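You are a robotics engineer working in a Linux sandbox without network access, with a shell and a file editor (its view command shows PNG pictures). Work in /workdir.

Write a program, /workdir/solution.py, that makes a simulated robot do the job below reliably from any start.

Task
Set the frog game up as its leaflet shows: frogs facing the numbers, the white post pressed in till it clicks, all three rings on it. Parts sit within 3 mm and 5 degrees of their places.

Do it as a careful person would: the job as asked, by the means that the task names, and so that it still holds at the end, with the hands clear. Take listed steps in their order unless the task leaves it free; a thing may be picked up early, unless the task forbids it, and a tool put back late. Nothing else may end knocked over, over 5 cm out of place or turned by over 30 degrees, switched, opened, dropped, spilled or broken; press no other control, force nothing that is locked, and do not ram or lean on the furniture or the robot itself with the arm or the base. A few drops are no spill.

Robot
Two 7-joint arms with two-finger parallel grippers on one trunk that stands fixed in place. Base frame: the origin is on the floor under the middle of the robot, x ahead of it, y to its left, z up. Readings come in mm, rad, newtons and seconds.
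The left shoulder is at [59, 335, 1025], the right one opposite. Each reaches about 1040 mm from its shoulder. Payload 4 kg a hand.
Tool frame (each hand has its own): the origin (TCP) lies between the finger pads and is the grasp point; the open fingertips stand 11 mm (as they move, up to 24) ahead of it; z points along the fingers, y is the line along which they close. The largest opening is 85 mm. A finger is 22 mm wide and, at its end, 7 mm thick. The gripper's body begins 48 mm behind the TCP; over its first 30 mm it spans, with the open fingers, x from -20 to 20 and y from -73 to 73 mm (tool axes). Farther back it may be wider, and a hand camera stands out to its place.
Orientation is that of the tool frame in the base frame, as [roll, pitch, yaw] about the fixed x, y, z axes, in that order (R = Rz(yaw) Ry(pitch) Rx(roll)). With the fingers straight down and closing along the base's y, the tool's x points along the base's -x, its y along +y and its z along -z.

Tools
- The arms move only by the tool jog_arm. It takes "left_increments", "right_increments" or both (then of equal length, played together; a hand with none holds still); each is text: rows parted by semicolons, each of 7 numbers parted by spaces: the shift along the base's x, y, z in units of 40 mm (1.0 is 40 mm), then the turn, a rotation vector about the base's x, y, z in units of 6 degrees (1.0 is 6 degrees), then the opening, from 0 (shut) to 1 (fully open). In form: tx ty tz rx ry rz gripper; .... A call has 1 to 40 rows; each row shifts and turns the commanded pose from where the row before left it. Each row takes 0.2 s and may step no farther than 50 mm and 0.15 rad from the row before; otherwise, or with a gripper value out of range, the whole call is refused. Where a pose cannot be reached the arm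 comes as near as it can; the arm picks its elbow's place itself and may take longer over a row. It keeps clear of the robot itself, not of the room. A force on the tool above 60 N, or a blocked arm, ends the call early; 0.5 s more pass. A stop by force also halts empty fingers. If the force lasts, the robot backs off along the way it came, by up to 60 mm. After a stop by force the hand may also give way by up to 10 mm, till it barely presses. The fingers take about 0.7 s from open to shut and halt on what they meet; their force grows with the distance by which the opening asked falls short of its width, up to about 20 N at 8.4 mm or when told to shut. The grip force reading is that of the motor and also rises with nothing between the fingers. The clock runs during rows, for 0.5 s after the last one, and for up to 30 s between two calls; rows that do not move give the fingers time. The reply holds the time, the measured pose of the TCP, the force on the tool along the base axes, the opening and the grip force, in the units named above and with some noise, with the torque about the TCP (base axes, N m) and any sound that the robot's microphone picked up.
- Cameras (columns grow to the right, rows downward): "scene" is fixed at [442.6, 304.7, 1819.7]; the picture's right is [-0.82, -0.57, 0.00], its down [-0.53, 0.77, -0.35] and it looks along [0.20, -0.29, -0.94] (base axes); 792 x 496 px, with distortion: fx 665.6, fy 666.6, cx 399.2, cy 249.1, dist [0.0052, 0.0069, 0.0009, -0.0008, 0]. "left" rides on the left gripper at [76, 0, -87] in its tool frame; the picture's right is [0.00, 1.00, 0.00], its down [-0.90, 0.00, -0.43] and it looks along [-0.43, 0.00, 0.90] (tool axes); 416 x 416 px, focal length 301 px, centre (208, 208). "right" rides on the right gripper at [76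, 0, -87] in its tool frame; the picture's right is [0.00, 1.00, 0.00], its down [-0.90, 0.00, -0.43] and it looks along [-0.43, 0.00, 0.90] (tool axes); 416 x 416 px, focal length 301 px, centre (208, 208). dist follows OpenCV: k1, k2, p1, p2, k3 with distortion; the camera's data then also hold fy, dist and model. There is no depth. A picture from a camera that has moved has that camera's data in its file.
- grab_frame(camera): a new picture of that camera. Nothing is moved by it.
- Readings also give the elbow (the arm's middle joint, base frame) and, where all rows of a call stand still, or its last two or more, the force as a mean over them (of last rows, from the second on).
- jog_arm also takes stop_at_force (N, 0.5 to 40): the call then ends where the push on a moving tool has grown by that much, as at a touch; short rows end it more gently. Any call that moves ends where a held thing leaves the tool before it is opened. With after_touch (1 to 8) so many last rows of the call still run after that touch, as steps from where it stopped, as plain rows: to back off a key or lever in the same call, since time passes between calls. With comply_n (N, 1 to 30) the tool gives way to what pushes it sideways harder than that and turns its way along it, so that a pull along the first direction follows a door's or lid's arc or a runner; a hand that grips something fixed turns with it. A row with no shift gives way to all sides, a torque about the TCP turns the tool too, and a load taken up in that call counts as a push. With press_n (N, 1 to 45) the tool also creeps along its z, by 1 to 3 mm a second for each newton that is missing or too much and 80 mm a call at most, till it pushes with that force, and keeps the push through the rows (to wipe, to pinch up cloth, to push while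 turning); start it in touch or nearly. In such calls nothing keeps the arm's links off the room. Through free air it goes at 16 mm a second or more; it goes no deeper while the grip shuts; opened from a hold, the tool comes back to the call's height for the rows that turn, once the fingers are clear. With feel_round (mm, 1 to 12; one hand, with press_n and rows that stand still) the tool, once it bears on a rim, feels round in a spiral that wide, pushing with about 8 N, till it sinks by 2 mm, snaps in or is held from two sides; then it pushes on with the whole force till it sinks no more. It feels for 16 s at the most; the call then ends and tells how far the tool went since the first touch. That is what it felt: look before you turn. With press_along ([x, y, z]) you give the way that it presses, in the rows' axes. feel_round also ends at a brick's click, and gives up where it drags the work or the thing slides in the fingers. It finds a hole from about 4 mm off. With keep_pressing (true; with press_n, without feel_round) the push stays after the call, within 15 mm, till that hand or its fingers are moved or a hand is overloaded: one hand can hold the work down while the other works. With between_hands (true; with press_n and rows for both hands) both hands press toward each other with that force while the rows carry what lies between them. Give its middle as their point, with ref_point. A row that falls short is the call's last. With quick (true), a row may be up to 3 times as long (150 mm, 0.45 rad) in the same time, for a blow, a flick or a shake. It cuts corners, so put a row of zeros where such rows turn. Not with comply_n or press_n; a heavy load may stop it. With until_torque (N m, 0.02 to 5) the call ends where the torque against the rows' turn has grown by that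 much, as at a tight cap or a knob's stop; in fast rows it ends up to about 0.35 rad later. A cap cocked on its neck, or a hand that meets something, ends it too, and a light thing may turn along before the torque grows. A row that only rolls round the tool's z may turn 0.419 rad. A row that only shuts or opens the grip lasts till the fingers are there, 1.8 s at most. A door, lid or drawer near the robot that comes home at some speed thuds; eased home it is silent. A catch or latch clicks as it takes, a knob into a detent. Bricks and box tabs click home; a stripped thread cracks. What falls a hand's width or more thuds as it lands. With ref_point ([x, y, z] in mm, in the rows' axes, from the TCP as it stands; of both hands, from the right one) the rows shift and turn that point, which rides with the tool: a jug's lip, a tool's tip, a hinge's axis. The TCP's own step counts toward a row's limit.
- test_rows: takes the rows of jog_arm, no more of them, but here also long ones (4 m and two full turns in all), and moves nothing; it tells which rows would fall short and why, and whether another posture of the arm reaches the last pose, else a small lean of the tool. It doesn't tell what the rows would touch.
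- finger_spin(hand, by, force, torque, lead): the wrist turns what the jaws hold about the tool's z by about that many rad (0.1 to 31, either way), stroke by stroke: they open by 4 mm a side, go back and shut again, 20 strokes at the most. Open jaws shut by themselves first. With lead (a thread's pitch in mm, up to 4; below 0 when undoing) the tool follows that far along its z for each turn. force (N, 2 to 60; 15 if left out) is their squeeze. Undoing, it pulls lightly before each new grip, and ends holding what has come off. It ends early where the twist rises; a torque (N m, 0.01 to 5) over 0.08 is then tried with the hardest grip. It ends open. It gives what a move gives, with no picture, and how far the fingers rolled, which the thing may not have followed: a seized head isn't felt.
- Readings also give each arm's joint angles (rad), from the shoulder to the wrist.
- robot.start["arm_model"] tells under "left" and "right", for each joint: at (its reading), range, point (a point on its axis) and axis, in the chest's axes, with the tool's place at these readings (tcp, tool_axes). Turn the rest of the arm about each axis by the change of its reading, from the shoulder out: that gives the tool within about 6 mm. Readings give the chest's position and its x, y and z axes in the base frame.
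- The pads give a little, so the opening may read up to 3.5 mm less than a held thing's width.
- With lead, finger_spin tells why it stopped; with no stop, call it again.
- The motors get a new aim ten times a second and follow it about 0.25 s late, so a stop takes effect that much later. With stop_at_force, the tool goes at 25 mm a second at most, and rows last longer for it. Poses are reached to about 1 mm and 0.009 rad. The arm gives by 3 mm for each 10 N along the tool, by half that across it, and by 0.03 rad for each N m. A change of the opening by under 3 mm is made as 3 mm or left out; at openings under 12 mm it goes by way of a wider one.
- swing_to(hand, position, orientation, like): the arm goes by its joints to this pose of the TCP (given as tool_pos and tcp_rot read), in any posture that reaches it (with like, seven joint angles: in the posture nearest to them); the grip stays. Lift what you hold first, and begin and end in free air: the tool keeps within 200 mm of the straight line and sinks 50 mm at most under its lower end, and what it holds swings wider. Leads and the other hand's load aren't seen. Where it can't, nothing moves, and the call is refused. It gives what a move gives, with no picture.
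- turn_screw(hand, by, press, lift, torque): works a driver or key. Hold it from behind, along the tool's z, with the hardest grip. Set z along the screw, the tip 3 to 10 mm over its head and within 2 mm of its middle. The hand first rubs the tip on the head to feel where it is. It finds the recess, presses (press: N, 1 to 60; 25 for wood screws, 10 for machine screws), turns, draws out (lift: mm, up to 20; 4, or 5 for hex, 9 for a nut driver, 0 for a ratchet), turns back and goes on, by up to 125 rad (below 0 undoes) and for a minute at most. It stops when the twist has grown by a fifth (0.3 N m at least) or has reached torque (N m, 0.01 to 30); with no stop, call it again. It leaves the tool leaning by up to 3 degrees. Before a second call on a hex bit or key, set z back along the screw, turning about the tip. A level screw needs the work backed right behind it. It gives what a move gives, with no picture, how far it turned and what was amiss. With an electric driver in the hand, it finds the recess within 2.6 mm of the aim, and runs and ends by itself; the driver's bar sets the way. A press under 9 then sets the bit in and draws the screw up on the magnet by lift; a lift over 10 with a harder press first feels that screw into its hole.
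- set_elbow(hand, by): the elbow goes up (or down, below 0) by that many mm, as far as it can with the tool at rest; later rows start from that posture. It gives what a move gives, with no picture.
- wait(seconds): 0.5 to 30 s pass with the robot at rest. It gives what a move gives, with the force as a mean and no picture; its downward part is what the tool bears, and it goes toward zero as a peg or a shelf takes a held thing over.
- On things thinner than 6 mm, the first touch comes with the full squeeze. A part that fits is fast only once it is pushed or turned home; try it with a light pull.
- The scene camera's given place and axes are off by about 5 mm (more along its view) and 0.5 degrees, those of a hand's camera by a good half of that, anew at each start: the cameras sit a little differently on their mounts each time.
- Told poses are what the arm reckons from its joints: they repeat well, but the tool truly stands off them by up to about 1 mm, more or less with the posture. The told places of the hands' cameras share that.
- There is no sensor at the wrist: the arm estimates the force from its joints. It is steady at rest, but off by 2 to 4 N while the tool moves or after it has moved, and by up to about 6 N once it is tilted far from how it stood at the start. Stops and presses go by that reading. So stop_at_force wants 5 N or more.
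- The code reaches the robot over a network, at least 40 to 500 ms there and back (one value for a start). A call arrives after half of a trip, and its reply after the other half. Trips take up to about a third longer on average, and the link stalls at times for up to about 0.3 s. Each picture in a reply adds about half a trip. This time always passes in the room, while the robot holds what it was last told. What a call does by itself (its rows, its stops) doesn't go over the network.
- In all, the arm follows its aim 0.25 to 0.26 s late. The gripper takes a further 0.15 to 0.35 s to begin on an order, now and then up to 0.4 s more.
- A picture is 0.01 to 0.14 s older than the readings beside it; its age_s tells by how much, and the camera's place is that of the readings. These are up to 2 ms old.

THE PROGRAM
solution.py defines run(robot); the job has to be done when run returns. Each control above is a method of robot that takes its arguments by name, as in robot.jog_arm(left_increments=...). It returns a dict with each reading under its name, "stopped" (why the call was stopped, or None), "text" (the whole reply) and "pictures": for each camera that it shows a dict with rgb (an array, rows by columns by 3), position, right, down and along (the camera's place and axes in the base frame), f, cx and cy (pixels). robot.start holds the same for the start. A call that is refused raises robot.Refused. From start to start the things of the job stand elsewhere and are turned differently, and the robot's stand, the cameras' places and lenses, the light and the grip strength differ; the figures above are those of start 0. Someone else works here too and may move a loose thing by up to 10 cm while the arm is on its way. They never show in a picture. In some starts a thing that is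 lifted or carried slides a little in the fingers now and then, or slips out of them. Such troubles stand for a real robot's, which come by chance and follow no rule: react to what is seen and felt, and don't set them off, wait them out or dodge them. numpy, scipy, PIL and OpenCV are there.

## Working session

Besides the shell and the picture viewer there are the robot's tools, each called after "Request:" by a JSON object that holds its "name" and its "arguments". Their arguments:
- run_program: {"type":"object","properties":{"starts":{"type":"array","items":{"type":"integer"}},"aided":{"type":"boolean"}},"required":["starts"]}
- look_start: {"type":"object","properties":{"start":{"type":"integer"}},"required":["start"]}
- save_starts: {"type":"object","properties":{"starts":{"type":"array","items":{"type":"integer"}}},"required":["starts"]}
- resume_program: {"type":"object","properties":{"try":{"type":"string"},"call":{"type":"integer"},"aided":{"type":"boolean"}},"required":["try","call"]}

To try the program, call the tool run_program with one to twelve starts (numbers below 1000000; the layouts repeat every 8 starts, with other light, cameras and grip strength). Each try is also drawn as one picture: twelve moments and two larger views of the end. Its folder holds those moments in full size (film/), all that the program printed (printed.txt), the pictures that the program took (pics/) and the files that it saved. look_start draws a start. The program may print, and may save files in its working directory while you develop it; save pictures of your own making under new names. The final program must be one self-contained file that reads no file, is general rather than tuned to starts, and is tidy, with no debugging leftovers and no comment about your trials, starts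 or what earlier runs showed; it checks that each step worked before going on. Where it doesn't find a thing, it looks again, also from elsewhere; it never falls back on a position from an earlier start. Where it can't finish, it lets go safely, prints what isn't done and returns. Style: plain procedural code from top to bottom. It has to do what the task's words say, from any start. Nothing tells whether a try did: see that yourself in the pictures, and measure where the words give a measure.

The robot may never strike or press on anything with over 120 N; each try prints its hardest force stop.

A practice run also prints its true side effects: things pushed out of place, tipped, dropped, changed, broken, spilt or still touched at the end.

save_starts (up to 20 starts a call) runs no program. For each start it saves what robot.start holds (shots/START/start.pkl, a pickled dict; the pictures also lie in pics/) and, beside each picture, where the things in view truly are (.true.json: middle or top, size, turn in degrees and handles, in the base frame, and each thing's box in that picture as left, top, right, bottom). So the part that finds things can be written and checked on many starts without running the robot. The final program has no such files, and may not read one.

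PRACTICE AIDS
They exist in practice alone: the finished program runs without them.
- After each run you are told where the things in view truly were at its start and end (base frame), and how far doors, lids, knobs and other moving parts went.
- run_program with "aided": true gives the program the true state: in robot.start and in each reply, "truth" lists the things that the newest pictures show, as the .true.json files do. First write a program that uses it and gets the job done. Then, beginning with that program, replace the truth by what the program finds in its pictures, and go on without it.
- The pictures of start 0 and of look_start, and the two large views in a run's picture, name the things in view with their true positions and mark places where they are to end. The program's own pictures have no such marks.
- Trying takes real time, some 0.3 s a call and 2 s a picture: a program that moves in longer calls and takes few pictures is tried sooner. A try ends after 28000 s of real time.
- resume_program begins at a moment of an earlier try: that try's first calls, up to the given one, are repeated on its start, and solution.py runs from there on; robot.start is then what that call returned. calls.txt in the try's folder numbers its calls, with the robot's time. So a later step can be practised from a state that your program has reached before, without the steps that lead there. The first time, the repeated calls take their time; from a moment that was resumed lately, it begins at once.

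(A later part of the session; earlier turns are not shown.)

```bash
cd /workdir; cat src/40_vision.py src/50_find.py
```

```text
# ---------------------------------------------------------------- seeing

WOOD = np.array([190, 148, 106])
LENS_LEEWAY = (3, 3, 3, 0.3, 0.3, 0.3)
VIEW_LEEWAY = (0.4, 0.4, 0.4, 0.06, 0.06, 0.06)
ON_TABLE = (4, 4, 0.3, 0.05, 0.05, 4)
ASKEW = (3, 3, 3, 3, 3, 3)
FALLEN = (6, 6, 4, 15, 15, 15)


def take_view(job, hand):
    """A hand camera's picture in standard colours, with the camera's pose and the hands in it."""
    picture = job["robot"].grab_frame(camera=hand)["pictures"][hand]
    rgb, focus = picture["rgb"].astype(np.float32), picture["f"]
    centre = np.array([picture["cx"], picture["cy"]]) - 0.5
    if "dist" in picture:
        optics = np.array([[focus, 0, centre[0]], [0, picture["fy"], centre[1]], [0, 0, 1]])
        ideal = np.array([[focus, 0, centre[0]], [0, focus, centre[1]], [0, 0, 1]])
        rgb = cv2.undistort(rgb, optics, np.array(picture["dist"]), None, ideal)
    if hand not in job["gains"]:
        job["gains"][hand] = wood_gains(rgb)
    rgb = rgb * job["gains"][hand]
    told = frame(picture["position"])
    axes = np.c_[picture["right"], picture["down"], picture["along"]]
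    told[:3, :3] = Rotation.from_matrix(axes).as_matrix()
    hands = []
    for arm in SIDE:
        solids = hand_solids(int(job["now"][f"{arm}_gripper_width"]))
        hands += placed(tool_pose(job, arm), solids[:6] if arm == hand else solids)
    return dict(hand=hand, told=told, camera=told @ job["lenses"][hand], focus=focus,
                centre=centre, hands=hands, rgb=cv2.GaussianBlur(rgb, (0, 0), 0.6),
                light=cv2.GaussianBlur((rgb / 255) ** 2.2, (0, 0), 0.6))


def wood_gains(rgb):
    """Channel gains that give the table top its standard colour."""
    pixels = rgb.reshape(-1, 3) + 1
    green, blue = pixels[:, 1] / pixels[:, 0], pixels[:, 2] / pixels[:, 0]
    wooden = (abs(green - 0.78) < 0.15) & (abs(blue - 0.56) < 0.22) & (pixels[:, 0] > 60)
    return (WOOD / np.median(pixels[wooden], axis=0)).astype(np.float32)


def likeness(rgb, colour):
    """How green, red, blue, white or brass each pixel is, from 0 to 1."""
    red, green, blue = np.moveaxis(rgb + 6, -1, 0)
    if colour == "green":
        return ramp(green / red, 1.0, 1.25) * ramp(green / blue, 1.0, 1.1) * ramp(green, 35, 55)
    if colour == "red":
        return ramp((red - green - 1.5 * np.maximum(green - blue, 0)) / (red + 30), 0.1, 0.22)
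    if colour == "blue":
        return ramp((blue - red) / (blue + 30), 0.04, 0.18) * ramp(blue / green, 1.0, 1.15)
    if colour == "white":
        return ramp(blue / red, 0.72, 0.88) * ramp(green / red, 1.2, 1.08) * ramp(green, 70, 110)
    deep = ramp(blue / np.maximum(red, green), 0.42, 0.3) * ramp(green / red, 0.52, 0.62)
    gleaming = ramp(green - blue - 1.2 * abs(red - green), 16, 32)
    return np.maximum(deep, gleaming) * ramp(green / red, 1.6, 1.3)


def colour_map(view, colour):
    if colour not in view:
        view[colour] = likeness(view["rgb"], colour).astype(np.float32)
    return view[colour]


def edge_map(view, blur):
    """For each pixel, the cosine and sine of twice an edge's direction, fading where it is weak."""
    if ("edges", blur) not in view:
        down, right = np.gradient(np.log(view["rgb"] + 30), axis=(0, 1))
        sums = np.dstack([dot(right, right), dot(down, down), dot(right, down)])
        xx, yy, xy = cv2.split(cv2.GaussianBlur(sums.astype(np.float32), (0, 0), blur))
        view["edges", blur] = np.dstack([xx - yy, 2 * xy]) / (xx + yy + 0.004 / blur)[..., None]
    return view["edges", blur]


def edge_strength(view, blur, pixels, normals):
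    """Near 1 where the picture has an edge across the normal."""
    doubled = np.stack([normals[..., 0] ** 2 - normals[..., 1] ** 2, 2 * normals.prod(-1)], -1)
    return dot(sample(edge_map(view, blur), pixels), doubled)


def sample(image, pixels):
    pixels = pixels.astype(np.float32)
    return cv2.remap(image, pixels[..., 0], pixels[..., 1], cv2.INTER_LINEAR,
                     borderMode=cv2.BORDER_REPLICATE)


def project(view, points):
    local = (points - view["camera"][:3, 3]) @ view["camera"][:3, :3]
    return local[..., :2] / np.maximum(local[..., 2:], 5) * view["focus"] + view["centre"]


def unproject(view, pixels, height):
    """Where the rays through the pixels meet a level plane."""
    rays = np.c_[(pixels - view["centre"]) / view["focus"], np.ones(len(pixels))]
    rays, eye = rays @ view["camera"][:3, :3].T, view["camera"][:3, 3]
    return eye + rays * ((height - eye[2]) / rays[:, 2:])


def in_picture(view, pixels, border):
    return np.all((pixels > border) & (pixels < np.array(view["rgb"].shape[1::-1]) - border), -1)


def hidden(eye, points, solids, margin=1.5):
    """Which points lie in or behind the solids, as seen from the eye."""
    behind = np.zeros(len(points), bool)
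    for _, planes in solids:
        rate = (points - eye) @ planes[:, :3].T + 1e-9
        when = (margin - planes[:, :3] @ eye - planes[:, 3]) / rate
        behind |= (np.where(rate < 0, when, 0).max(1, initial=0)
                   < np.where(rate > 0, when, 1).min(1, initial=1))
    return behind


def blockers(job, view, name, pose):
    """The solids that may hide a thing near the pose in this view."""
    solids = view["hands"] + solids_of(job, [other for other in job["poses"] if other != name])
    if name == "box":
        return solids + placed(pose, facts(name)["solids"][1:])
    middle, radius = size_of(name)
    eye = view["camera"][:3, 3]
    sight = apply(pose, middle) - eye
    near = []
    for corners, planes in solids:
        centre = corners.mean(0)
        nearest = eye + sight * np.clip((centre - eye) @ sight / (sight @ sight), 0, 1)
        if norm(centre - nearest) < radius + 25 + norm(corners - centre, axis=1).max():
            near.append((corners, planes))
    return near


def silhouette(view, solids):
    """Points along the outline of the solids taken together, and the picture's outward normals."""
    cover = np.zeros(2 * np.array(view["rgb"].shape[:2]), np.uint8)
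    points, normals = [], []
    for corners, _ in solids:
        flat = project(view, corners)
        tails = cv2.convexHull(flat.astype(np.float32), returnPoints=False).ravel()
        heads = np.roll(tails, -1)
        cv2.fillConvexPoly(cover, np.round(flat[tails] * 32).astype(np.int32), 1, shift=4)
        edges = flat[heads] - flat[tails]
        lengths = norm(edges, axis=1) + 1e-9
        ends = np.cumsum(lengths)
        marks = np.arange(1, ends[-1], 2)
        edge = np.searchsorted(ends, marks)
        share = ((ends[edge] - marks) / lengths[edge])[:, None]
        points.append(corners[tails[edge]] * share + corners[heads[edge]] * (1 - share))
        normals.append(unit(edges[edge, ::-1] * (1, -1)))
    points, normals = np.vstack(points), np.vstack(normals)
    outer = np.ones(len(points), bool)
    for distance in (1, 2.5):
        cells = np.round(2 * (project(view, points) + distance * normals)).astype(int)
        cells = np.clip(cells, 0, np.array(cover.shape[::-1]) - 1)
        outer &= cover[cells[:, 1], cells[:, 0]] == 0
    return points[outer], normals[outer]


def creases(view, solids):
    """Points along the first solid's edges between two faces in sight, and their normals."""
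    eye, (corners, planes) = view["camera"][:3, 3], solids[0]
    facing = planes[unit(eye - corners.mean(0)) @ planes[:, :3].T > 0.08]
    touching = (abs(facing[:, :3] @ corners.T + facing[:, 3:]) < 0.05).astype(int)
    points, normals = [np.zeros((0, 3))], [np.zeros((0, 2))]
    for pair in np.argwhere(np.triu(touching.T @ touching, 1) > 1):
        edge = np.diff(project(view, corners[pair]), axis=0)[0]
        points.append(np.linspace(*corners[pair], int(norm(edge) / 2) + 2)[1:-1])
        normals.append(np.tile(unit(edge[::-1] * (1, -1)), (len(points[-1]), 1)))
    seen = ~hidden(eye, np.vstack(points), solids[1:], 0)
    return np.vstack(points)[seen], np.vstack(normals)[seen]


def outline(view, name, pose, in_front):
    """The visible edges of a thing at a pose: points, their pixels and outward normals."""
    if name == "box":
        points = apply(pose, RIMS[0])
        along = np.cross(UP, RIMS[1]) @ pose[:3, :3].T
        tangents = project(view, points + 0.2 * along) - project(view, points)
        normals = unit(tangents[:, ::-1] * (-1, 1))
    else:
        solids = placed(pose, facts(name)["solids"])
        points, normals = silhouette(view, solids)
        if facts(name).get("faceted"):
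            inner = creases(view, placed(pose, facets_of(name)))
            points, normals = map(np.vstack, zip((points, normals), inner))
    pixels = project(view, points)
    seen = in_picture(view, pixels, 5) & ~hidden(view["camera"][:3, 3], points, in_front)
    return points[seen], pixels[seen], normals[seen]


def find_edges(view, name, pixels, normals, reach):
    """How far along its normal the picture's edge lies from each pixel, and if one is there."""
    steps = np.arange(-reach - 3, reach + 3.01, 0.25)
    spots = pixels[:, None] + steps[:, None] * normals[:, None]
    rgb, light = sample(view["rgb"], spots), sample(view["light"], spots)
    colour = sample(colour_map(view, facts(name)["colour"]), spots)
    offsets = steps[12:-12]
    slope = norm(rgb[:, 10:-14] - rgb[:, 14:-10], axis=-1)
    if name == "box":
        darker = rgb[:, 18:-6, 1] < rgb[:, 6:-18, 1]
        gate = colour[:, 6:-18] * np.maximum(darker, 1 - colour[:, 18:-6])
    else:
        gate = 0.3 + colour[:, 4:-20] * (1 - colour[:, 22:-2])
    gate *= edge_strength(view, 1, spots[:, 12:-12], normals[:, None]) > 0.3
    peak = (slope >= np.roll(slope, 1, 1)) & (slope >= np.roll(slope, -1, 1))
    peak[:, [0, -1]] = False
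    merit = np.sqrt(slope) * gate * peak * np.exp(-(offsets / reach) ** 2)

    # Blur mixes light, not pixel values, so the edge's middle is sought in linear light.
    around = np.clip(merit.argmax(1)[:, None] + np.arange(-6, 7), 0, len(offsets) - 1)
    weight = np.take_along_axis(norm(light[:, 10:-14] - light[:, 14:-10], axis=-1), around, 1)
    weight = np.maximum(weight - 0.6 * weight.max(1, keepdims=True), 0) + 1e-12
    return dot(offsets[around], weight) / weight.sum(1), merit.max(1) > 0.8


def pull(points, gradients):
    """How residuals change with a shift and a turn of the frame that the points are given in."""
    return np.c_[gradients, np.radians(np.cross(points, gradients))]


def pivot_of(job, name):
    """The frame in which a thing is free to move: the tool that holds it, or else a level one."""
    for hand, (held, _) in job["held"].items():
        if held == name:
            return tool_pose(job, hand)
    return frame(job["poses"][name][:3, 3])


def fit(job, views, leeway, reaches=(6, 4, 3, 2, 2)):
    """Adjusts poses till the outlines lie on the pictures' edges.

    `leeway` names the things (or hands, for their lenses) that may move and tells by about how
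    much. Each camera may stand a little off too, but not the one that rides with a held part.
    """
    keys = list(leeway) + list(range(len(views)))
    slack = [np.multiply(VIEW_LEEWAY, 0.01 if view["hand"] in job["held"] else 1) for view in views]
    firmness = 1 / np.concatenate(list(leeway.values()) + slack) ** 2
    names = [key for key in leeway if key not in SIDE]
    pivots = {name: pivot_of(job, name) for name in names}
    firsts = {name: inv(pivots[name]) @ job["poses"][name] for name in names}
    lenses = dict(job["lenses"])
    mounts = [view["camera"] @ inv(lenses[view["hand"]]) for view in views]
    in_front = {(i, name): blockers(job, view, name, job["poses"][name])
                for i, view in enumerate(views) for name in names}
    change = np.zeros((len(keys), 6))
    for reach in reaches:
        rows, misses, weights = [np.zeros((0, change.size))], [[]], [[]]
        for (index, name), solids in in_front.items():
            view = views[index]
            points, pixels, normals = outline(view, name, job["poses"][name], solids)
            if len(points) < 5:
                continue
            offsets, found = find_edges(view, name, pixels, normals, reach)
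            local = apply(inv(view["camera"]), points)
            gradient = np.c_[normals, -dot(normals, local[:, :2]) / local[:, 2]]
            gradient *= view["focus"] / local[:, 2:]
            turn = view["camera"][:3, :3].T @ pivots[name][:3, :3]
            row = np.zeros((len(points), len(keys), 6))
            row[:, keys.index(name)] = pull(apply(inv(pivots[name]), points), gradient @ turn)
            for key in {index, view["hand"]} & set(keys):
                row[:, keys.index(key)] = -pull(local, gradient)
            rows.append(row[found].reshape(-1, change.size))
            misses.append(offsets[found])
            weights.append(np.full(found.sum(), 4.0 if name == "box" else 1.0))
        rows, misses, weights = np.vstack(rows), np.concatenate(misses), np.concatenate(weights)
        step = np.zeros(change.size)
        for width in (1, 0.5, 0.25, 0.25):
            trusted = rows.T * (weights / (1 + ((misses - rows @ step) / (width * reach)) ** 2))
            step = np.linalg.solve(trusted @ rows + np.diag(firmness),
                                   trusted @ misses - firmness * change.ravel())
        change += step.reshape(-1, 6)
        for key, own in zip(keys, change):
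            if key in names:
                put_at(job, key, nudged(pivots[key], own) @ firsts[key])
            elif key in SIDE:
                job["lenses"][key] = nudged(lenses[key], own)
            else:
                views[key]["camera"] = nudged(mounts[key] @ job["lenses"][views[key]["hand"]], own)


def agreement(view, name, pose, in_front, shifts, step):
    """For each shift of a pose, the sum over its outline of how well edges and colour fit."""
    points, _, normals = outline(view, name, pose, in_front)
    if len(points) < 5:
        return np.zeros(len(shifts)), 0
    few = slice(None, None, len(points) // 80 + 1)
    spots, normals = project(view, points[few] + shifts[:, None]), normals[few]
    distance = norm(points.mean(0) - view["camera"][:3, 3])
    blur = int(np.clip(round(0.5 * step * view["focus"] / distance), 1, 3))
    colour, across = colour_map(view, facts(name)["colour"]), normals * (blur + 1)
    contrast = sample(colour, spots - across) - sample(colour, spots + across)
    fits = 0.7 * edge_strength(view, blur, spots, normals) + 0.3 * contrast
    return fits.mean(1) * len(points), len(points)


def scan(job, views, name, around, span, step, turns, plane=None):
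    """The best pose on a grid about a pose, and its score from 0 to 1.

    The grid and the turns lie in the x-y plane of the frame `plane`, or else are level.
    """
    plane = frame(around[:3, 3]) if plane is None else plane
    offsets = np.arange(-round(span / step), round(span / step) + 1) * step
    shifts = np.array(list(product(offsets, offsets, [0]))) @ plane[:3, :3].T
    in_front = [blockers(job, view, name, around) for view in views]
< truncated lines 303-386 >
...through])
    busy = OTHER[hand] in job["held"]
    if busy:
        width = int(job["now"][f"{OTHER[hand]}_gripper_width"])
        in_front += placed(tool_pose(job, OTHER[hand]), hand_solids(width))
    best = (np.inf, None)
    for i in np.argsort(costs):
        if costs[i] >= best[0]:
            break
        if clear(job, heights, poses[i], hand_skin(WIDE_OPEN), 15) and (
                not busy or arm_gap(job, hand, poses[i]) > 40):
            cost = costs[i] + 10 * hidden(eyes[i], points, in_front, 0).mean()
            best = min(best, (cost, i))
    if best[1] is None:
        raise RuntimeError(f"the {hand} hand has no place to look from")
    return poses[best[1]]


def look(job, hand, points, toward, distance):
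    job["opening"][hand] = WIDE_OPEN
    travel(job, hand, viewpoint(job, hand, np.array(points), toward, distance), ROUGHLY)
    return take_view(job, hand)


def sweep(job, azimuth, tilt):
    """Pictures of the whole work area."""
    return [look(job, hand, [(670, y * SIDE[hand], job["table"])],
                 bearing(180 - azimuth * SIDE[hand], tilt), 400)
            for hand, y in product(SIDE, (370, 220, 60)) if hand not in job["held"]]


def patches(job, view, kind):
    """Areas and poses for a kind of part at patches of its colour that nothing known explains."""
    mask = (colour_map(view, KINDS[kind]["colour"]) > 0.5).astype(np.uint8)
    for corners, _ in view["hands"] + solids_of(job, set(job["poses"]) - {"holder", "box"}):
        if apply(inv(view["camera"]), corners)[:, 2].min() > 5:
            hull = cv2.convexHull(np.round(project(view, corners)).astype(np.int32))
            cv2.polylines(cv2.fillConvexPoly(mask, hull, 0), [hull], True, 0, 5)
    _, _, sizes, middles = cv2.connectedComponentsWithStats(cv2.morphologyEx(
        mask, cv2.MORPH_CLOSE, np.ones((5, 5))))
    middle, radius = size_of(kind)
    found = []
    for size, pixel in zip(sizes[1:], middles[1:]):
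        for level in job["table"] + KINDS[kind]["rest"] + np.array([BOX_HEIGHT, 0]):
            spot = unproject(view, pixel[None], level + max(middle[2], 0))[0]
            pose = upright(job, kind, frame(spot))
            if abs(pose[2, 3] - level) < BOX_HEIGHT / 2:
                scale = norm(spot - view["camera"][:3, 3]) / view["focus"]
                length, area = size[2:4].max() * scale, size[4] * scale ** 2
                if length > 0.7 * radius and area > 60 and in_work_area(spot):
                    found.append((area, pose))
                break
    return found


def in_work_area(spot):
    return np.all((spot[:2] > WORK_AREA[0]) & (spot[:2] < WORK_AREA[1]))


def missing(job, kind):
    return [name for name in names_of(kind) if name not in job["poses"]]


def lost_parts(job):
    return [name for kind in dict(STEPS) for name in missing(job, kind)]


def seeds(job, views, kind):
    """Poses from which to seek a kind of part, no two of them close together."""
    found = [patch for view in views for patch in patches(job, view, kind)]
    kept = []
    if kind == "post" and "holder" in job["poses"]:
        kept.append(upright(job, kind, job["poses"]["holder"] @ frame(POST_IN_HOLDER)))
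    for _, pose in sorted(found, key=lambda patch: -patch[0]):
        if not any(close(pose, old, 8 + size_of(kind)[1] / 3, 360) for old in kept):
            kept.append(pose)
    return kept


def search(job, views, name, around):
    """Seeks a thing that stands near a pose, turned any way. Returns its score and pose."""
    views = showing(job, views, name, around)[:4]
    if not views:
        return 0, around
    radius, twins = size_of(name)[1], facts(name)["twins"]
    step = np.clip(radius / 12, 2, 4)
    turn = np.degrees(2 * step / radius)
    sectors = np.array_split(np.arange(0, 360 / len(twins), turn), max(4 // len(twins), 1))
    fine = np.arange(-2, 3) * turn / 3 if twins != ALL_ROUND else [0]
    for span in (min(8 + radius / 2, 50), 16):
        rough = [scan(job, views[:2], name, around, span, step, turns)[1] for turns in sectors]
        value, pose = best_of(scan(job, views, name, pose, 1.5 * step, step / 2, fine)
                              for pose in rough)
        if vacant(job, name, pose):
            return value, pose
    return 0, around


def seek(job, views, kinds):
    """Notes the missing things of these kinds that the views show standing, the clearest first."""
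    while True:
        finds = [(*search(job, views, missing(job, kind)[0], seed), kind)
                 for kind in kinds if missing(job, kind) for seed in seeds(job, views, kind)]
        count = len(job["poses"])
        for value, pose, kind in sorted(finds, key=lambda find: -find[0]):
            if (value > FROM_AFAR * facts(kind)["match"] and missing(job, kind)
                    and vacant(job, kind, pose) and has_bore(job, views, kind, pose)):
                name = missing(job, kind)[0]
                put_at(job, name, pose)
                fit(job, showing(job, views, name, pose), {name: ON_TABLE})
        if len(job["poses"]) == count:
            return


def has_bore(job, views, name, pose):
    """Whether a ring shows a brass face about a darker hole, unlike other round things."""
    if kind_of(name) != "ring":
        return True
    for view in showing(job, views, name, pose):
        eye = apply(inv(pose), view["camera"][:3, 3])
        heights = np.full(24, 9 * (eye[2] > 0))
        rounds = [np.c_[radius * circle(24), heights] for radius in (4.5, 10.7)]
        hole, face = sample(view["rgb"], project(view, apply(pose, rounds)))
        fitting = (face.sum(1) > 1.15 * hole.sum(1)) & (face[:, 0] > 0.95 * face[:, 1])
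        if abs(unit(eye)[2]) > 0.5 and fitting.mean() > 0.6:
            return True
    return False


def vacant(job, name, pose):
    """Whether a part could be at the pose beside the known things."""
    heights = relief(job, solids_of(job, set(standing(job)) - {"holder", name}))
    points = apply(pose, part_skin(kind_of(name)))
    return np.mean(heights[cells_of(points)] > points[:, 2].min() + 2) < 0.25


def face_print(job, views):
    """Turns the red board's pose so that -x is the printed side, which also places the holder."""
    pose, votes = job["poses"]["red board"], 0
    for view, side in product(views, (1, -1)):
        points = apply(pose, list(product([-4 * side], range(-60, 61, 10), range(45, 90, 10))))
        eye, pixels = view["camera"][:3, 3], project(view, points)
        in_front = blockers(job, view, "red board", pose)
        seen = in_picture(view, pixels, 5) & ~hidden(eye, points, in_front)
        if seen.any() and angle_between(eye - points.mean(0), -side * pose[:3, 0]) < 75:
            votes += side * np.sum(sample(colour_map(view, "brass"), pixels[None, seen]) - 0.15)
    if votes < 0:
        put_at(job, "red board", pose @ frame(yaw=180))
    job["poses"].setdefault("holder", job["poses"]["red board"] @ frame(HOLDER_FROM_BOARD))


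def find_standing(job, views):
    """Seeks the parts as they stand ready, the big and plain ones first."""
    seek(job, views, ["red board"])
    if not missing(job, "red board"):
        face_print(job, views)
    seek(job, views, ["blue board", "spinner"])
    seek(job, views, ["post"])
    seek(job, views, ["big frog", "small frog", "bridge", "ring"])


def centre_lens(job, hand, views):
    """Shifts a lens sideways till the fingers in its pictures mirror each other about the TCP."""
    tcp, focus = inv(LENS @ job["lenses"][hand])[:3, 3], views[0]["focus"]
    column, row = tcp[:2] / tcp[2] * focus + views[0]["centre"]
    strip = np.log(np.median([view["rgb"][int(row) - 20:int(row) + 50] for view in views], 0) + 30)
    shift = min(range(-40, 41), key=lambda by: abs(strip - np.roll(strip[:, ::-1], by, 1)).mean())
    aside = (column - (strip.shape[1] - 1 + shift) / 2) * tcp[2] / focus
    job["lenses"][hand] = job["lenses"][hand] @ frame((aside, 0, 0))


def calibrate(job, views):
    """Measures the table's height and how the cameras sit on the hands, from views of the box."""
    middle = [apply(job["poses"]["box"], (-10, 0, 0))]
    for view in views:
        view["camera"] = view["told"]
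    for hand, (azimuth, tilt, distance) in product(SIDE, BOX_VIEWS):
        views.append(look(job, hand, middle, bearing(180 - azimuth * SIDE[hand], tilt), distance))
    leeway = dict(box=(5, 5, 10, 0.02, 0.02, 3), left=LENS_LEEWAY, right=LENS_LEEWAY)
    fit(job, views, leeway, (10, 8, 6, 4, 3, 2, 2))
    for hand in SIDE:
        centre_lens(job, hand, [view for view in views if view["hand"] == hand])
    job["table"] = job["poses"]["box"][2, 3] - BOX_HEIGHT
    job["poses"] = {"box": job["poses"]["box"]}
    job["calibrated"] = True


def fallen_poses(job, views, name, spot):
    """The likeliest poses of a part that lies about the spot, any side up."""
    middle, radius = size_of(name)
    step, finds = np.clip(radius / 12, 2.5, 5), []
    rolls = range(0, 360, 30) if facts(name)["twins"] != ALL_ROUND else (0, 180)
    for pitch, roll in [*product(range(-60, 61, 30), rolls), (90, 0), (-90, 0)]:
        pose = laid(job, name, frame(spot, 0, pitch, roll) @ frame(-middle))
        finds.append(scan(job, views, name, pose, 4 * step, step, range(0, 360, 15), frame(spot)))
    return [pose for _, pose in sorted(finds, key=lambda find: -find[0])[:12]]


def refined(job, views, name, pose, leeway, reaches=(4, 3, 3, 2, 2)):
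    """The score and pose of a part after fitting it from a rough pose."""
    trial = dict(job, poses={**job["poses"], name: pose})
    views = [dict(view) for view in views]
    fit(trial, views, {name: leeway}, reaches)
    return score(trial, views, name), trial["poses"][name]


def identify(job, views, name, spot):
    """Notes how near views show a missing part about a spot: seated, standing or fallen over."""
    least, twins = facts(name)["match"], facts(name)["twins"]
    for kind, seat in open_steps(job):
        goal = job["poses"]["box"] @ seat
        if kind == kind_of(name) and norm(goal[:2, 3] - spot[:2]) < 40:
            job["seated"][name] = seat
            put_at(job, name, goal)
            if sits(job, views, name, least):
                return
            del job["seated"][name], job["poses"][name]
    standing_pose = search(job, views, name, upright(job, name, frame(spot)))[1]
    value, pose = refined(job, views, name, standing_pose, ON_TABLE)
    finds = [refined(job, views, name, rough, FALLEN, (10, 8, 6, 5, 4, 3, 2, 2))
             for rough in fallen_poses(job, views, name, spot)]
    value, pose = best_of([(value + 0.05, pose)] + finds)
    if name == "post" and not stands(pose):  # only its rounded head tells its ends apart
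        value, pose = best_of(refined(job, views, name, either, ASKEW, (3, 2, 2, 2))
                              for either in (pose, pose @ END_OVER_END))
    if tilt_of(pose) > 1 and close(pose, laid(job, name, pose), 6, 1):
        pose = laid(job, name, pose)
    if twins == ALL_ROUND:
        pose = pose @ frame(yaw=np.degrees(np.arctan2(pose[2, 1], pose[2, 0])))
    if value > least and vacant(job, name, pose) and has_bore(job, views, name, pose):
        put_at(job, name, pose)
        if name == "red board":
            face_print(job, views)


def examine(job, name, around, reach):
    """Looks from close by and from three sides for a missing part within reach of a pose."""
    middle, radius = size_of(name)
    spot, distance = apply(laid(job, name, around), middle), 140 + 2.2 * radius
    hand = "left" if spot[1] > 0 else "right"
    views = [look(job, hand, [spot], bearing(180, 10), distance)]
    near = [apply(pose, middle) for pose in seeds(job, views, kind_of(name))]
    near = [(norm((point - spot)[:2]), point) for point in near]
    _, spot = min(near + [(reach, spot)], key=lambda option: option[0])
    views += [look(job, hand, [spot], bearing(azimuth, 42), distance) for azimuth in (120, 240)]
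    identify(job, views, name, spot)


def recover(job, views, name):
    """Examines where a missing part was last seen, then the nearest patches of its colour."""
    places = [(pose, 40) for pose in seeds(job, views, kind_of(name))]
    if name in job["last seen"]:
        last = job["last seen"][name]
        places = [(last, 150)] + sorted(places, key=lambda place: norm((place[0] - last)[:2, 3]))
    for pose, reach in places[:4]:
        if name not in job["poses"]:
            examine(job, name, pose, reach)


def still_there(job, views, name, share=1.0):
    """Measures a loose thing anew. Tells whether the views show it at about its known place."""
    value, pose = scan(job, views, name, job["poses"][name], 6, 1, (-4, -2, 0, 2, 4))
    if value < 0.9 * share * facts(name)["match"]:
        return False
    put_at(job, name, pose)
    fit(job, views, {name: ON_TABLE}, (6, 4, 3, 2, 2) if name == "box" else (4, 3, 2, 2))
    return True


def sits(job, views, name, least):
    """Whether the views show a part in its seat with that score, and no better beside it."""
    seat = job["poses"][name]
    in_seat, _ = best_of(scan(job, views, name, raised(seat, height), 1.5, 0.75, [0])
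                         for height in (-1, 0, 1))
    _, pose = best_of(scan(job, views, name, raised(seat, height), 9, 1.5, (-6, 0, 6))
                      for height in (0, 5, 10))
    value, pose = refined(job, views, name, pose, ASKEW)
    if close(seat, pose, 3, 360):
        return max(value, in_seat) > least
    return in_seat > max(least, value - 0.1)


def review(job, views):
    """Measures the known things anew, and forgets those that are gone from their places."""
    for name in sorted(set(standing(job)) - {"holder"}, key=lambda name: name != "box"):
        seen = name in job["poses"] and showing(job, views, name, job["poses"][name])
        if seen and name in job["seated"]:
            if not covered(job, name) and not sits(job, seen, name, 0.5 * facts(name)["match"]):
                forget(job, name)
        elif seen and not still_there(job, seen, name, FROM_AFAR):
            forget(job, name)


def covered(job, name):
    """Whether a ring lies on top of a seated part."""
    above = raised(job["seated"][name], 9)
    return any(close(above, seat, 1, 360) for seat in job["seated"].values())


def survey(job):
    """Looks the table over, and again from elsewhere while something is missing."""
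    for hand in job["held"]:
        withdraw(job, hand)
    for azimuth, tilt in SWEEPS:
        views = sweep(job, azimuth, tilt)
        review(job, views)
        seek(job, views, ["box"])
        if missing(job, "box"):
            continue
        if job["held"]:
            return
        if not job["calibrated"]:
            find_standing(job, views)
            calibrate(job, views)
            find_standing(job, views)
        for name in lost_parts(job):
            recover(job, views, name)
        if not lost_parts(job):
            return
    if missing(job, "box"):
        raise RuntimeError("the box is not to be seen")
```

```bash
cd /workdir; cat src/60_plan.py
```

```text
# ---------------------------------------------------------------- planning

REGRIP_COST, ODD_GRIP_COST = 4, 6
PLAYS = (7, 11, 16)  # how much wider than a part the fingers may open
ON_ITS_SIDE = [frame(roll=90), frame(roll=-90)]


@lru_cache(None)
def grips_for(kind):
    """Tool poses in a standing part's frame at which the fingers hold it; costs; widths."""
    part = KINDS[kind]
    grips, costs = [], []
    for side, lean, (spot, room) in product(part["sides"], range(-20, 66, 5), part["holds"]):
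        sine, cosine = abs(np.sin(np.radians(lean))), np.cos(np.radians(lean))
        inside_edge = min(11, 0.45 * (room - 1.5) / (sine + 1e-6))
        inside_tip = min(14, (room - 1.5 - inside_edge * sine) / cosine)
        offset = (np.sign(lean) * (11 - inside_edge), 0, inside_tip - finger_reach(part["width"]))
        grips.append(frame(spot, side, lean) @ FINGERS_DOWN @ frame(offset))
        costs.append(((lean - 25) / 25) ** 2 + (spot[0] / 15) ** 2 + (spot[1] / 40) ** 2
                     + 3 * ("frog" in kind and side == 0))
    return np.array(grips), np.array(costs), np.full(len(costs), part["width"])


@lru_cache(None)
def grips_all_round(kind):
    """The like for a part that may lie any way: a group of tool poses for each direction."""
    part, points, (middle, radius) = KINDS[kind], skin(KINDS[kind]["solids"], 2), size_of(kind)
    tips = radius * np.array(list(product(np.linspace(-1, 1, 17), [0], np.linspace(-1, 1, 33))))
    pinches = {(part["sides"][0], part["width"]), part.get("across")} - {None}
    groups = []
    for (side, width), flip, lean in product(pinches, (0, 180), range(0, 360, 5)):
        tool = frame(middle * UP, side + flip, lean) @ FINGERS_DOWN
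        local, rough = apply(inv(tool), points), apply(inv(tool), part_skin(kind))
        outer = local[abs(local[:, 1]) > width / 2 - 0.8]
        outer = outer[::len(outer) // 500 + 1]
        aside, behind = abs(outer[:, 0] - tips[:, :1]), tips[:, 2:] - outer[:, 2]
        in_the_way = (abs(outer[:, 1]) > width / 2 + 0.8) & (behind > -1) & (aside < 12)
        at_palm = (abs(rough[:, 0] - tips[:, :1]) < 24) & (tips[:, 2:] - rough[:, 2] > 55)
        gripped = (aside < 9.5) & (behind > 1.5) & (behind < 36)
        area = gripped.sum(1) * ~in_the_way.any(1) * ~at_palm.any(1)
        lever = norm((gripped @ outer)[:, ::2], axis=1) / np.maximum(area, 1)
        share = area / max(gripped.sum(1).max(), 1)
        grips = shifted([tool] * len(tips), (tips - finger_reach(width) * UP) @ tool[:3, :3].T)
        groups.append((grips, np.where(share > 0.12, 2 * (1 - share) + lever / 20, np.inf), width))
    return groups


@lru_cache(None)
def grips_between(kind, *levels):
    """The best grip from each direction that keeps the hand over some level planes."""
    found = []
    for grips, costs, width in grips_all_round(kind):
        points = np.vstack([hand_skin(int(width)), hand_skin(int(width) + PLAYS[1])])
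        for level in np.array(levels):
            rises = level @ grips
            lowest = rises[:, 3] + (points @ rises[0, :3]).min()
            costs = np.where(lowest > 1.5, costs + 3 * abs(1 + rises[0, 2]) ** 1.5, np.inf)
        found.append((grips[costs.argmin()], costs.min(), width))
    grips, costs, widths = map(np.array, zip(*found))
    return grips[costs < np.inf], costs[costs < np.inf], widths[costs < np.inf]


def ground_plane(job, name, pose):
    """The plane that a part at a pose rests on or sticks in, in the part's own frame."""
    lowest = apply(pose, corners_of(name))[:, 2].min()
    height = max(lowest, job["table"] + ground(job, name, pose[:3, 3]))
    return tuple(np.round(pose[2] - (0, 0, 0, height), 3))


def stands(pose):
    return tilt_of(pose) < 8


def grip_options(job, name, start, goal, usual=True):
    """Cost, hand, grip, width and end pose of all ways that are in reach, the cheapest first."""
    if usual and stands(start) and stands(goal):
        grips, costs, widths = grips_for(kind_of(name))
    else:
        grips, costs, widths = grips_between(
            kind_of(name), ground_plane(job, name, start), ground_plane(job, name, goal))
    picks = start @ grips
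    options = []
    for hand in SIDE:
        taking = costs + strain(job, hand, raised(picks, 20))
        taking += ramp(-SIDE[hand] * picks[:, 1, 3], 0, 200) + ODD_GRIP_COST * (not usual)
        if np.all(taking == np.inf):
            continue
        for twin in facts(name)["twins"] if stands(goal) else [0]:
            end = goal @ frame(yaw=twin)
            total = taking + strain(job, hand, raised(end @ grips, 25))
            total += angle_between(picks[:, :3, 0], (end @ grips)[:, :3, 0]) / 120
            options += [(total[i], hand, grips[i], int(widths[i]), end)
                        for i in np.flatnonzero(total < np.inf)]
    return sorted(options, key=lambda option: option[0])


def least_cost(job, name, start, goal):
    """A quick estimate for choose_grip that leaves obstacles out."""
    options = grip_options(job, name, start, goal)
    return options[0][0] if options else np.inf


def way_free(job, heights, pose, opening):
    return all(clear(job, heights, backed(pose, distance), hand_skin(opening), 0.5)
               for distance in ((0,) if abs(pose[2, 1]) < 0.1 else (0, 15, 30, 55)))


def choose_grip(job, name, start, goal, usual=True):
    """The best way to bring a part from the start to the goal with the hand clear at both ends."""
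    best = dict(cost=np.inf)
    options = grip_options(job, name, start, goal, usual)
    if not options:
        return best
    around = relief(job, solids_of(job, set(standing(job)) - {name}))
    own = [placed(pose, facts(name)["solids"]) if stands(pose) else [] for pose in (start, goal)]
    before, after = (widened(np.maximum(around, relief(job, solids)), 2) for solids in own)
    roomy = widened(around, 7)
    for cost, hand, grip, width, end in options:
        if cost >= best["cost"]:
            break
        pick, put = start @ grip, end @ grip
        openings = [width + play for play in PLAYS]
        to_take = [gap for gap in openings if way_free(job, before, pick, gap)]
        to_leave = [gap for gap in openings if way_free(job, after, put, gap)]
        if not to_take or not to_leave:
            continue
        cost += (openings[-1] - to_take[-1]) / 5
        for pose in (pick, put):
            cost += 1.5 * ramp(headroom(roomy, pose, hand_skin(openings[0])), 0, -8)
        if cost < best["cost"]:
            best = dict(name=name, hand=hand, grip=grip, end=end, cost=cost,
                        width=width, to_take=to_take[-1], to_leave=to_leave[0])
    if best["cost"] == np.inf and usual and stands(start) and stands(goal):
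        return choose_grip(job, name, start, goal, usual=False)
    return best


def true_cost(job, name, start, goal):
    return choose_grip(job, name, start, goal)["cost"]


def loose(job, kind):
    return [name for name in names_of(kind) if name in job["poses"] and name not in job["seated"]]


def step_cost(job, name, start, goal, cost_of):
    """About what it costs to bring a part to its goal, with a new grip on the way if need be."""
    cost = cost_of(job, name, start, goal)
    if cost < 2 + REGRIP_COST:
        return cost
    ends = [min(cost_of(job, name, pose, pose), 60) for pose in (start, goal)]
    return min(cost, 2 + REGRIP_COST + sum(ends) / 2)


def effort(job, box, cost_of):
    """What the steps would cost with the box at this pose."""
    job = dict(job, poses=dict(job["poses"]), seated=dict(job["seated"]))
    total = 0
    for kind, seat in STEPS:
        put_at(job, "box", box)
        if kind in ("post", "ring") or not loose(job, kind):
            continue
        cost, name = min((step_cost(job, name, job["poses"][name], box @ seat, cost_of), name)
                         for name in loose(job, kind))
        total += cost
        job["seated"][name] = seat
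    return total


def slides(job, name, riders):
    """Poses, not far from its place, to which the box or the holder is free to slide; costs."""
    start, points = job["poses"][name], part_skin(name)
    sole = points[points[:, 2] < points[:, 2].min() + 1]
    heights = widened(relief(job, solids_of(job, set(job["poses"]) - {name, *riders})), 12)
    found = []
    for back, aside, turn in product((0, 22, 32, 42), range(-30, 31, 15), range(-25, 26, 5)):
        place, distance = shifted(start, (-back, aside, 0)) @ frame(yaw=turn), np.hypot(back, aside)
        if distance < 45 and all(headroom(heights, pose, sole) > -3
                                 and overhang(job, pose, sole) <= overhang(job, start, sole)
                                 for pose in line(start, place, 12)[1:]):
            found.append((place, 1.5 + distance / 60 + abs(turn) / 30))
    return found


def best_box_place(job):
    """Where to slide the box so that the seats come in reach."""
    options = sorted(slides(job, "box", []),
                     key=lambda option: option[1] + effort(job, option[0], least_cost))
    return min([(job["poses"]["box"], 0)] + options[:8] + options[8:100:8],
               key=lambda option: option[1] + effort(job, option[0], true_cost))[0]


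def in_holder(job):
    return [name for name, pose in job["poses"].items() if "sunk" in facts(name) and stands(pose)
            and ground(job, name, pose[:3, 3]) == HOLDER_HEIGHT]


def holder_way(job, goal):
    """How to slide the holder by a blue board so that the red one comes in reach for its goal."""
    poses, riders = job["poses"], in_holder(job)
    own = {name: inv(poses["holder"]) @ poses[name] for name in riders}
    options = [(cost + step_cost(job, "red board", to @ own["red board"], goal, least_cost), to)
               for to, cost in slides(job, "holder", riders)]
    for _, place in sorted(options, key=lambda option: option[0])[:20]:
        way = cheapest(choose_grip(job, name, poses[name], place @ own[name])
                       for name in riders if kind_of(name) == "blue board")
        if way["cost"] < np.inf:
            return way
    raise RuntimeError("the red board is out of reach")


def free_places(job, name, rest):
    """Poses on the table at which a part, tilted like the pose `rest`, has room around it."""
    heights = widened(relief(job, solids_of(job, set(job["poses"]) - {name})), 20)
    points, twins = part_skin(kind_of(name)), facts(name)["twins"] if stands(rest) else [0]
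    rest = shifted(rest, -apply(rest, size_of(name)[0]))
    height = job["table"] - apply(rest, corners_of(name))[:, 2].min()
    grid = product(range(530, 800, 40), range(-360, 361, 45), range(0, 360 // len(twins), 30))
    places = [frame((x, y, height), yaw) @ rest for x, y, yaw in grid]
    return [place for place in places if clear(job, heights, place, points, -1)
            and apply(place, points)[:, 0].min() > WORK_AREA[0][0] + 30]


def righting_rests(name):
    """The tilts at which a part that is let go comes to stand."""
    tilt = facts(name).get("rights")
    leaning = product((tilt, -tilt), ("pitch", "roll")) if tilt else []
    return [np.eye(4)] + [frame(**{axis: angle}) for angle, axis in leaning]


def stopover(job, name, rests, goal=None):
    """The best way to set a part down for a new grip: for the goal, or else to stand it up."""
    start = job["poses"][name]

    def total(place, cost_of):
        cost = cost_of(job, name, start, place)
        if cost == np.inf:
            return cost
        if goal is not None:
            return cost + REGRIP_COST + cost_of(job, name, upright(job, name, place), goal)
        ends = [laid(job, name, frame(place[:3, 3], yaw) @ rest)
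                for yaw in range(0, 360, 90) for rest in righting_rests(name)]
        onward = min(cost_of(job, name, place, end) for end in ends)
        return cost + min(onward, 10 + tilt_of(place) / 10)

    places = [place for rest in rests for place in sorted(
        free_places(job, name, rest), key=lambda place: total(place, least_cost))[:20]]
    return cheapest(dict(choose_grip(job, name, start, place), cost=total(place, true_cost),
                         seats=False) for place in places)


def cheapest(ways):
    return min(ways, key=lambda way: way["cost"], default=dict(cost=np.inf))


def next_way(job, kind, seat):
    """How to take a part for a seat: straight there, or first to a place on the table."""
    goal = job["poses"]["box"] @ seat
    poses = {name: job["poses"][name] for name in loose(job, kind)}
    if not poses:
        raise RuntimeError(f"no loose {kind} is to be seen")
    best = cheapest(dict(choose_grip(job, name, pose, goal), seats=True)
                    for name, pose in poses.items())
    if best["cost"] > 3 + REGRIP_COST:
        best = cheapest([best] + [
            stopover(job, name, [np.eye(4)] if stands(pose) else righting_rests(name), goal)
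            for name, pose in poses.items()])
    if best["cost"] == np.inf:
        best = cheapest(stopover(job, name, [pose, *ON_ITS_SIDE])
                        for name, pose in poses.items() if not stands(pose))
    if best["cost"] == np.inf:
        raise RuntimeError(f"no grip brings a {kind} to its seat")
    return best
```

```bash
cd /workdir; cat src/70_handle.py src/80_run.py
```

```text
# ---------------------------------------------------------------- handling parts

BOX_LEEWAY = (1.5, 1.5, 1, 0.15, 0.15, 0.5)
DOWNWARD = [0, 0, -1]


def confirm(job, hand, name):
    """Measures a standing thing anew from where the hand is."""
    if not still_there(job, [take_view(job, hand)], name):
        forget(job, name)
        raise RuntimeError(f"the {name} is not where it was")


def lift(job, hand, height):
    slide(job, hand, raised(tool_pose(job, hand), height), 5)


def to_clear(job, name, tool):
    """How far a tool has to draw back for its fingers to be above a part."""
    return apply(job["poses"][name], corners_of(name))[:, 2].max() + 35 - tool[2, 3]


def grasp(job, way):
    """Goes to a part, checks that it is there, and grips it."""
    name, hand = way["name"], way["hand"]
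    pick = job["poses"][name] @ way["grip"]
    job["opening"][hand] = way["to_take"]
    distance = max(to_clear(job, name, pick), 55)
    travel(job, hand, backed(pick, distance))
    confirm(job, hand, name)
    pick = job["poses"][name] @ way["grip"]
    slide(job, hand, backed(pick, distance), 5)
    if slide(job, hand, backed(pick, 4), 5, stop_at_force=12) or slide(job, hand, pick, 2):
        raise RuntimeError(f"the fingers met something on their way to the {name}")
    if abs(set_opening(job, hand, 0) - way["width"]) > 4:
        raise RuntimeError(f"the fingers missed the {name}")
    off = difference(pick, tool_pose(job, hand)) * (1, 0, 1, 0, 1, 0)
    job["held"][hand] = (name, inv(nudged(way["grip"], off)))
    job["way"] = dict(way, end=inv(job["poses"]["box"]) @ way["end"])


def take(job, way):
    grasp(job, way)
    lift(job, way["hand"], 22)


def over_seat(job, hand, seat, height):
    """The tool pose that holds its part at a height over a seat."""
    return raised(job["poses"]["box"] @ seat, height) @ inv(job["held"][hand][1])


def side_viewpoint(job, hand, seat):
    """Where the free hand's camera sees the held part over its seat, past the fingers' side."""
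    name, watcher = job["held"][hand][0], OTHER[hand]
    points = part_skin(kind_of(name))
    points = apply(raised(job["poses"]["box"] @ seat, 15), points[::len(points) // 40 + 1])
    across = tool_pose(job, hand)[:3, 1]
    across = across * np.sign(across @ (job["shoulder"][watcher] - points[0]))
    return viewpoint(job, watcher, points, across + 0.8 * UP, 270, [name])


def watch(job, hand, seat):
    """Brings the free hand to look on, if there is room. Returns the hands that see the part."""
    watcher = OTHER[hand]
    job["opening"][watcher] = WIDE_OPEN
    try:
        travel(job, watcher, side_viewpoint(job, hand, seat), ROUGHLY)
    except RuntimeError:
        if hand not in job["held"]:
            raise
        withdraw(job, watcher)
        return [hand]
    return [hand, watcher]


def measure_held(job, hand, cameras):
    """Finds where the box stands, and how the part lies in the fingers, where it may have slid."""
    name, tool = job["held"][hand][0], tool_pose(job, hand)
    views = [take_view(job, camera) for camera in cameras]
    seen = showing(job, views, "box", job["poses"]["box"])
    if seen and not still_there(job, seen, "box"):
        raise RuntimeError("the box is not where it was")
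    expected, pivot = job["poses"][name], facts(name)["pivot"]
    leeway, turns = (2.5, 0.3, 2.5, 0.4, pivot, 0.4), np.unique(np.round(pivot * np.arange(-6, 7)))
    _, slid = scan(job, views, name, expected, 18, 1.5, turns, tool @ frame(roll=90))
    value, pose = refined(job, views, name, expected, leeway)
    value, pose = best_of([(value + 0.04, pose), refined(job, views, name, slid, leeway)])
    if value < 0.85 * facts(name)["match"]:
        raise RuntimeError(f"the {name} does not lie in the fingers as it should")
    put_at(job, name, pose)
    fit(job, views, {name: leeway, "box": BOX_LEEWAY}, (3, 2, 2))
    job["held"][hand] = (name, inv(tool) @ job["poses"][name])


def press_home(job, hand, seat):
    """Lowers the held part into its seat, feeling for the opening if it meets a rim."""
    name = job["held"][hand][0]
    slide(job, hand, over_seat(job, hand, seat, 4), 1.5, stop_at_force=9)
    for push in (dict(press_n=7), dict(press_n=12, feel_round=4)):
        if (job["poses"][name] - job["poses"]["box"] @ seat)[2, 3] > 6:
            stay(job, hand, 3, press_along=DOWNWARD, **push)
    stay(job, hand, 5, press_n=12, press_along=DOWNWARD)


def release(job, hand):
    name, _ = job["held"].pop(hand)
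    set_opening(job, hand, job["way"]["to_leave"])
    tool = tool_pose(job, hand)
    slide(job, hand, backed(tool, max(to_clear(job, name, tool), 30)), 5)


def bring_over(job, hand, seat, height):
    """Brings the held part to just over a height above its seat. Returns the hands that see it."""
    put_at(job, "box", upright(job, "box", job["poses"]["box"]))
    travel(job, hand, over_seat(job, hand, seat, height + 25))
    cameras = watch(job, hand, seat)
    for gaps in ((14, 6), (3.5, 1.5)):
        measure_held(job, hand, cameras)
        for gap in gaps:
            goal = over_seat(job, hand, seat, height + gap)
            if slide(job, hand, goal, 2) or not close(goal, tool_pose(job, hand), 3, 3):
                raise RuntimeError(f"the {hand} hand did not come over the place")
    return cameras


def seat_part(job, hand, seat):
    """Puts the held part into its seat, and checks it there before and after letting go."""
    name = job["held"][hand][0]
    cameras = bring_over(job, hand, seat, facts(name)["entry"])
    if name == "post":
        job["clicked"] = False
    press_home(job, hand, seat)
    if facts(name)["twins"] != ALL_ROUND:  # the fingers hide most of a ring or the post by now
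        measure_held(job, hand, cameras)
    if not close(job["poses"]["box"] @ seat, job["poses"][name], 3.8, 360):
        raise RuntimeError(f"the {name} did not go into its seat")
    release(job, hand)
    job["seated"][name] = seat
    put_at(job, name, job["poses"]["box"] @ seat)
    views = [take_view(job, camera) for camera in cameras]
    if not sits(job, views, name, 0.8 * facts(name)["match"]):
        forget(job, name)
        raise RuntimeError(f"the {name} has left its seat")


def set_down(job, hand, place):
    """Puts the held part on the table. If it doesn't stand there, looks how it has settled."""
    name = job["held"][hand][0]
    bring_over(job, hand, place, 0)
    stay(job, hand, 5, press_n=7, press_along=DOWNWARD)
    release(job, hand)
    if stands(job["poses"][name]):
        put_at(job, name, upright(job, name, job["poses"][name]))
    else:
        forget(job, name)
        examine(job, name, job["last seen"][name], 40)


def deliver(job):
    """Brings the held part to its seat, or to its place on the table, and lets go of it there."""
    hand, = job["held"]
    if job["way"]["seats"]:
        seat_part(job, hand, job["way"]["end"])
    else:
        set_down(job, hand, job["way"]["end"])
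    withdraw(job, OTHER[hand])


def pressing_pose(job):
    """The hand, and its pose, that best reaches the seated post's top with shut fingers."""
    top = apply(job["poses"]["post"], (0, 0, POST_PROFILE[-1][1]))
    heights = widened(relief(job, solids_of(job, set(job["poses"]) - {"post"})), 5)
    options = []
    for hand, yaw, lean in product(SIDE, range(0, 360, 15), (0, 8)):
        tip = frame(top, yaw, lean) @ FINGERS_DOWN @ frame((0, 0, -finger_reach(0)))
        cramped = not clear(job, heights, tip, hand_skin(0), 6)
        options.append((strain(job, hand, tip) + np.radians(lean) + 100 * cramped, hand, tip))
    return min(options, key=lambda option: option[0])[1:]


def click_post(job):
    """Presses on the seated post's top, harder each time, till it clicks."""
    hand, tip = pressing_pose(job)
    job["opening"][hand] = 0
    travel(job, hand, raised(tip, 30))
    for force in (26, 34, 42):
        slide(job, hand, raised(tip, 5), 5)
        slide(job, hand, raised(tip, -3), 1.5, stop_at_force=8)
        stay(job, hand, 5, press_n=force, press_along=DOWNWARD)
        lift(job, hand, 30)
        if job["clicked"]:
            return
    del job["seated"]["post"]
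    put_at(job, "post", job["poses"]["post"] @ END_OVER_END)
    raise RuntimeError("the post did not click; it is to be turned over")


def drag_box(job, place):
    """Slides the box, with a finger in each of its outer front holes."""
    box = job["poses"]["box"]
    grip = frame((-68, 0, -9), 180, 10) @ FINGERS_DOWN @ frame((0, 0, -finger_reach(65)))
    hand = min(SIDE, key=lambda hand: strain(job, hand, np.array([box, place]) @ grip).sum())
    job["opening"][hand] = WIDE_OPEN
    travel(job, hand, raised(box @ grip, 70))
    confirm(job, hand, "box")
    box = job["poses"]["box"]
    slide(job, hand, raised(box @ grip, 20), 10)
    if slide(job, hand, box @ grip, 4, stop_at_force=12) or abs(set_opening(job, hand, 0) - 67) > 9:
        raise RuntimeError("the fingers missed the holes of the box")
    job["dragged"].add("box")
    for _ in range(3):
        grip = inv(box) @ tool_pose(job, hand)
        follow(job, hand, [pose @ grip for pose in line(box, place, 3) + [place]])
        put_at(job, "box", upright(job, "box", tool_pose(job, hand) @ inv(grip)))
        views = [take_view(job, hand)]
        put_at(job, "box", scan(job, views, "box", job["poses"]["box"], 12, 2, range(-9, 10))[1])
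        fit(job, views, {"box": ON_TABLE})
        box = job["poses"]["box"]
        if close(box, place, 3, 1.5):
            break
    set_opening(job, hand, 80)
    lift(job, hand, 70)
    confirm(job, hand, "box")


def drag_holder(job, way):
    """Slides the holder by one of the boards that stand in it."""
    name, hand = way["name"], way["hand"]
    before = {rider: job["poses"][rider] for rider in ["holder", *in_holder(job)]}
    grasp(job, way)
    job["dragged"].add("holder")
    grip = inv(before[name]) @ tool_pose(job, hand)
    follow(job, hand, [pose @ grip for pose in line(before[name], way["end"], 3) + [way["end"]]])
    motion = tool_pose(job, hand) @ inv(grip) @ inv(before[name])
    for rider, pose in before.items():
        put_at(job, rider, frame((*(motion @ pose)[:2, 3], pose[2, 3]), heading(motion @ pose)))
    release(job, hand)
    lift(job, hand, 40)
    confirm(job, hand, name)


# ---------------------------------------------------------------- the job

TRIES_A_STEP = 6


def begin(robot):
    """The notes before the first look. The table's height is a guess till it is measured."""
    chest, axes = np.array(robot.start["chest position"]), np.array(robot.start["chest axes"])
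    return {"robot": robot, "now": robot.start, "table": chest[2] - 285,
            "shoulder": {hand: chest + (59, 335 * SIDE[hand], 0) @ axes for hand in SIDE},
            "opening": dict.fromkeys(SIDE, WIDE_OPEN), "lenses": dict.fromkeys(SIDE, np.eye(4)),
            "gains": {}, "poses": {}, "seated": {}, "held": {}, "last seen": {},
            "calibrated": False, "clicked": False, "dragged": set()}


def prepare(job, kind, seat):
    """Does what has to be done before the part for a seat is taken."""
    if not job["seated"] and not job["dragged"]:
        place = best_box_place(job)
        if not close(place, job["poses"]["box"], 2, 1):
            drag_box(job, place)
    if kind == "red board" and kind in in_holder(job) and "holder" not in job["dragged"]:
        if true_cost(job, kind, job["poses"][kind], job["poses"][kind]) == np.inf:
            drag_holder(job, holder_way(job, job["poses"]["box"] @ seat))
    if kind == "ring" and not job["clicked"]:
        click_post(job)


def assemble(job):
    """Does the leaflet's open steps in their order."""
    for _ in range(3 * len(STEPS)):
        if not open_steps(job):
            return
        if not job["held"]:
            prepare(job, *open_steps(job)[0])
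            take(job, next_way(job, *open_steps(job)[0]))
        deliver(job)


def inspect(job):
    """Looks the finished game over from the front, with either hand."""
    middle = [apply(job["poses"]["box"], (0, 0, 25))]
    front = heading(job["poses"]["box"]) + 180
    views = [look(job, hand, middle, bearing(front - 25 * SIDE[hand], 35), 290) for hand in SIDE]
    review(job, views)
    if open_steps(job) or missing(job, "box"):
        raise RuntimeError("not every part is in its seat")


def back_off(job):
    """Frees the fingers of what they don't hold, and raises the hands that are low."""
    for hand in SIDE:
        if hand not in job["held"]:
            set_opening(job, hand, job["now"][f"{hand}_gripper_width"] + 7)
        if tool_pose(job, hand)[2, 3] < job["table"] + 190:
            lift(job, hand, 50)


def put_aside(job):
    """Sets a part that is still held on a free place of the table, upright if that can be."""
    for hand, (name, in_hand) in list(job["held"].items()):
        places = np.array([place @ frame(yaw=twin) for twin in facts(name)["twins"]
                           for place in free_places(job, name, np.eye(4))]
                          + free_places(job, name, job["poses"][name]))
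        tools = places @ inv(in_hand)
        costs = strain(job, hand, raised(tools, 20)) + angle_between(places[:, :3, 2], UP)
        heights = widened(relief(job, solids_of(job, standing(job))), 10)
        points = hand_skin(job["way"]["to_leave"])
        tools = tools[np.argsort(costs)]
        tool = next((tool for tool in tools if clear(job, heights, tool, points, -3)), tools[0])
        travel(job, hand, raised(tool, 25))
        slide(job, hand, raised(tool, -15), 2, stop_at_force=8)
        stay(job, hand, 3, press_n=7, press_along=DOWNWARD)
        release(job, hand)
        forget(job, name)


def clear_hands(job):
    for hand in SIDE:
        withdraw(job, hand)


def attempt(job, *actions):
    """Does the actions in turn. Tells whether all of them worked."""
    try:
        for action in actions:
            action(job)
    except (RuntimeError, job["robot"].Refused) as trouble:
        print(f"Trouble: {trouble}.")
        return False
    return True


def run(robot):
    """Sets the game up, looking anew after each trouble, and tells what is left undone."""
    job, failures = begin(robot), [0] * (len(STEPS) + 1)
    while max(failures) < TRIES_A_STEP and not attempt(job, survey, assemble, inspect):
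        left = len(open_steps(job))
        failures[left] += 1
        attempt(job, back_off)
        if failures[left] % 2 == 0:
            attempt(job, put_aside)
    attempt(job, put_aside)
    attempt(job, clear_hands)
    undone = [kind for kind, _ in open_steps(job)] + ["the post's click"] * (not job["clicked"])
    print("Not set up: " + ", ".join(undone) if undone else "The frog game is set up.")
```

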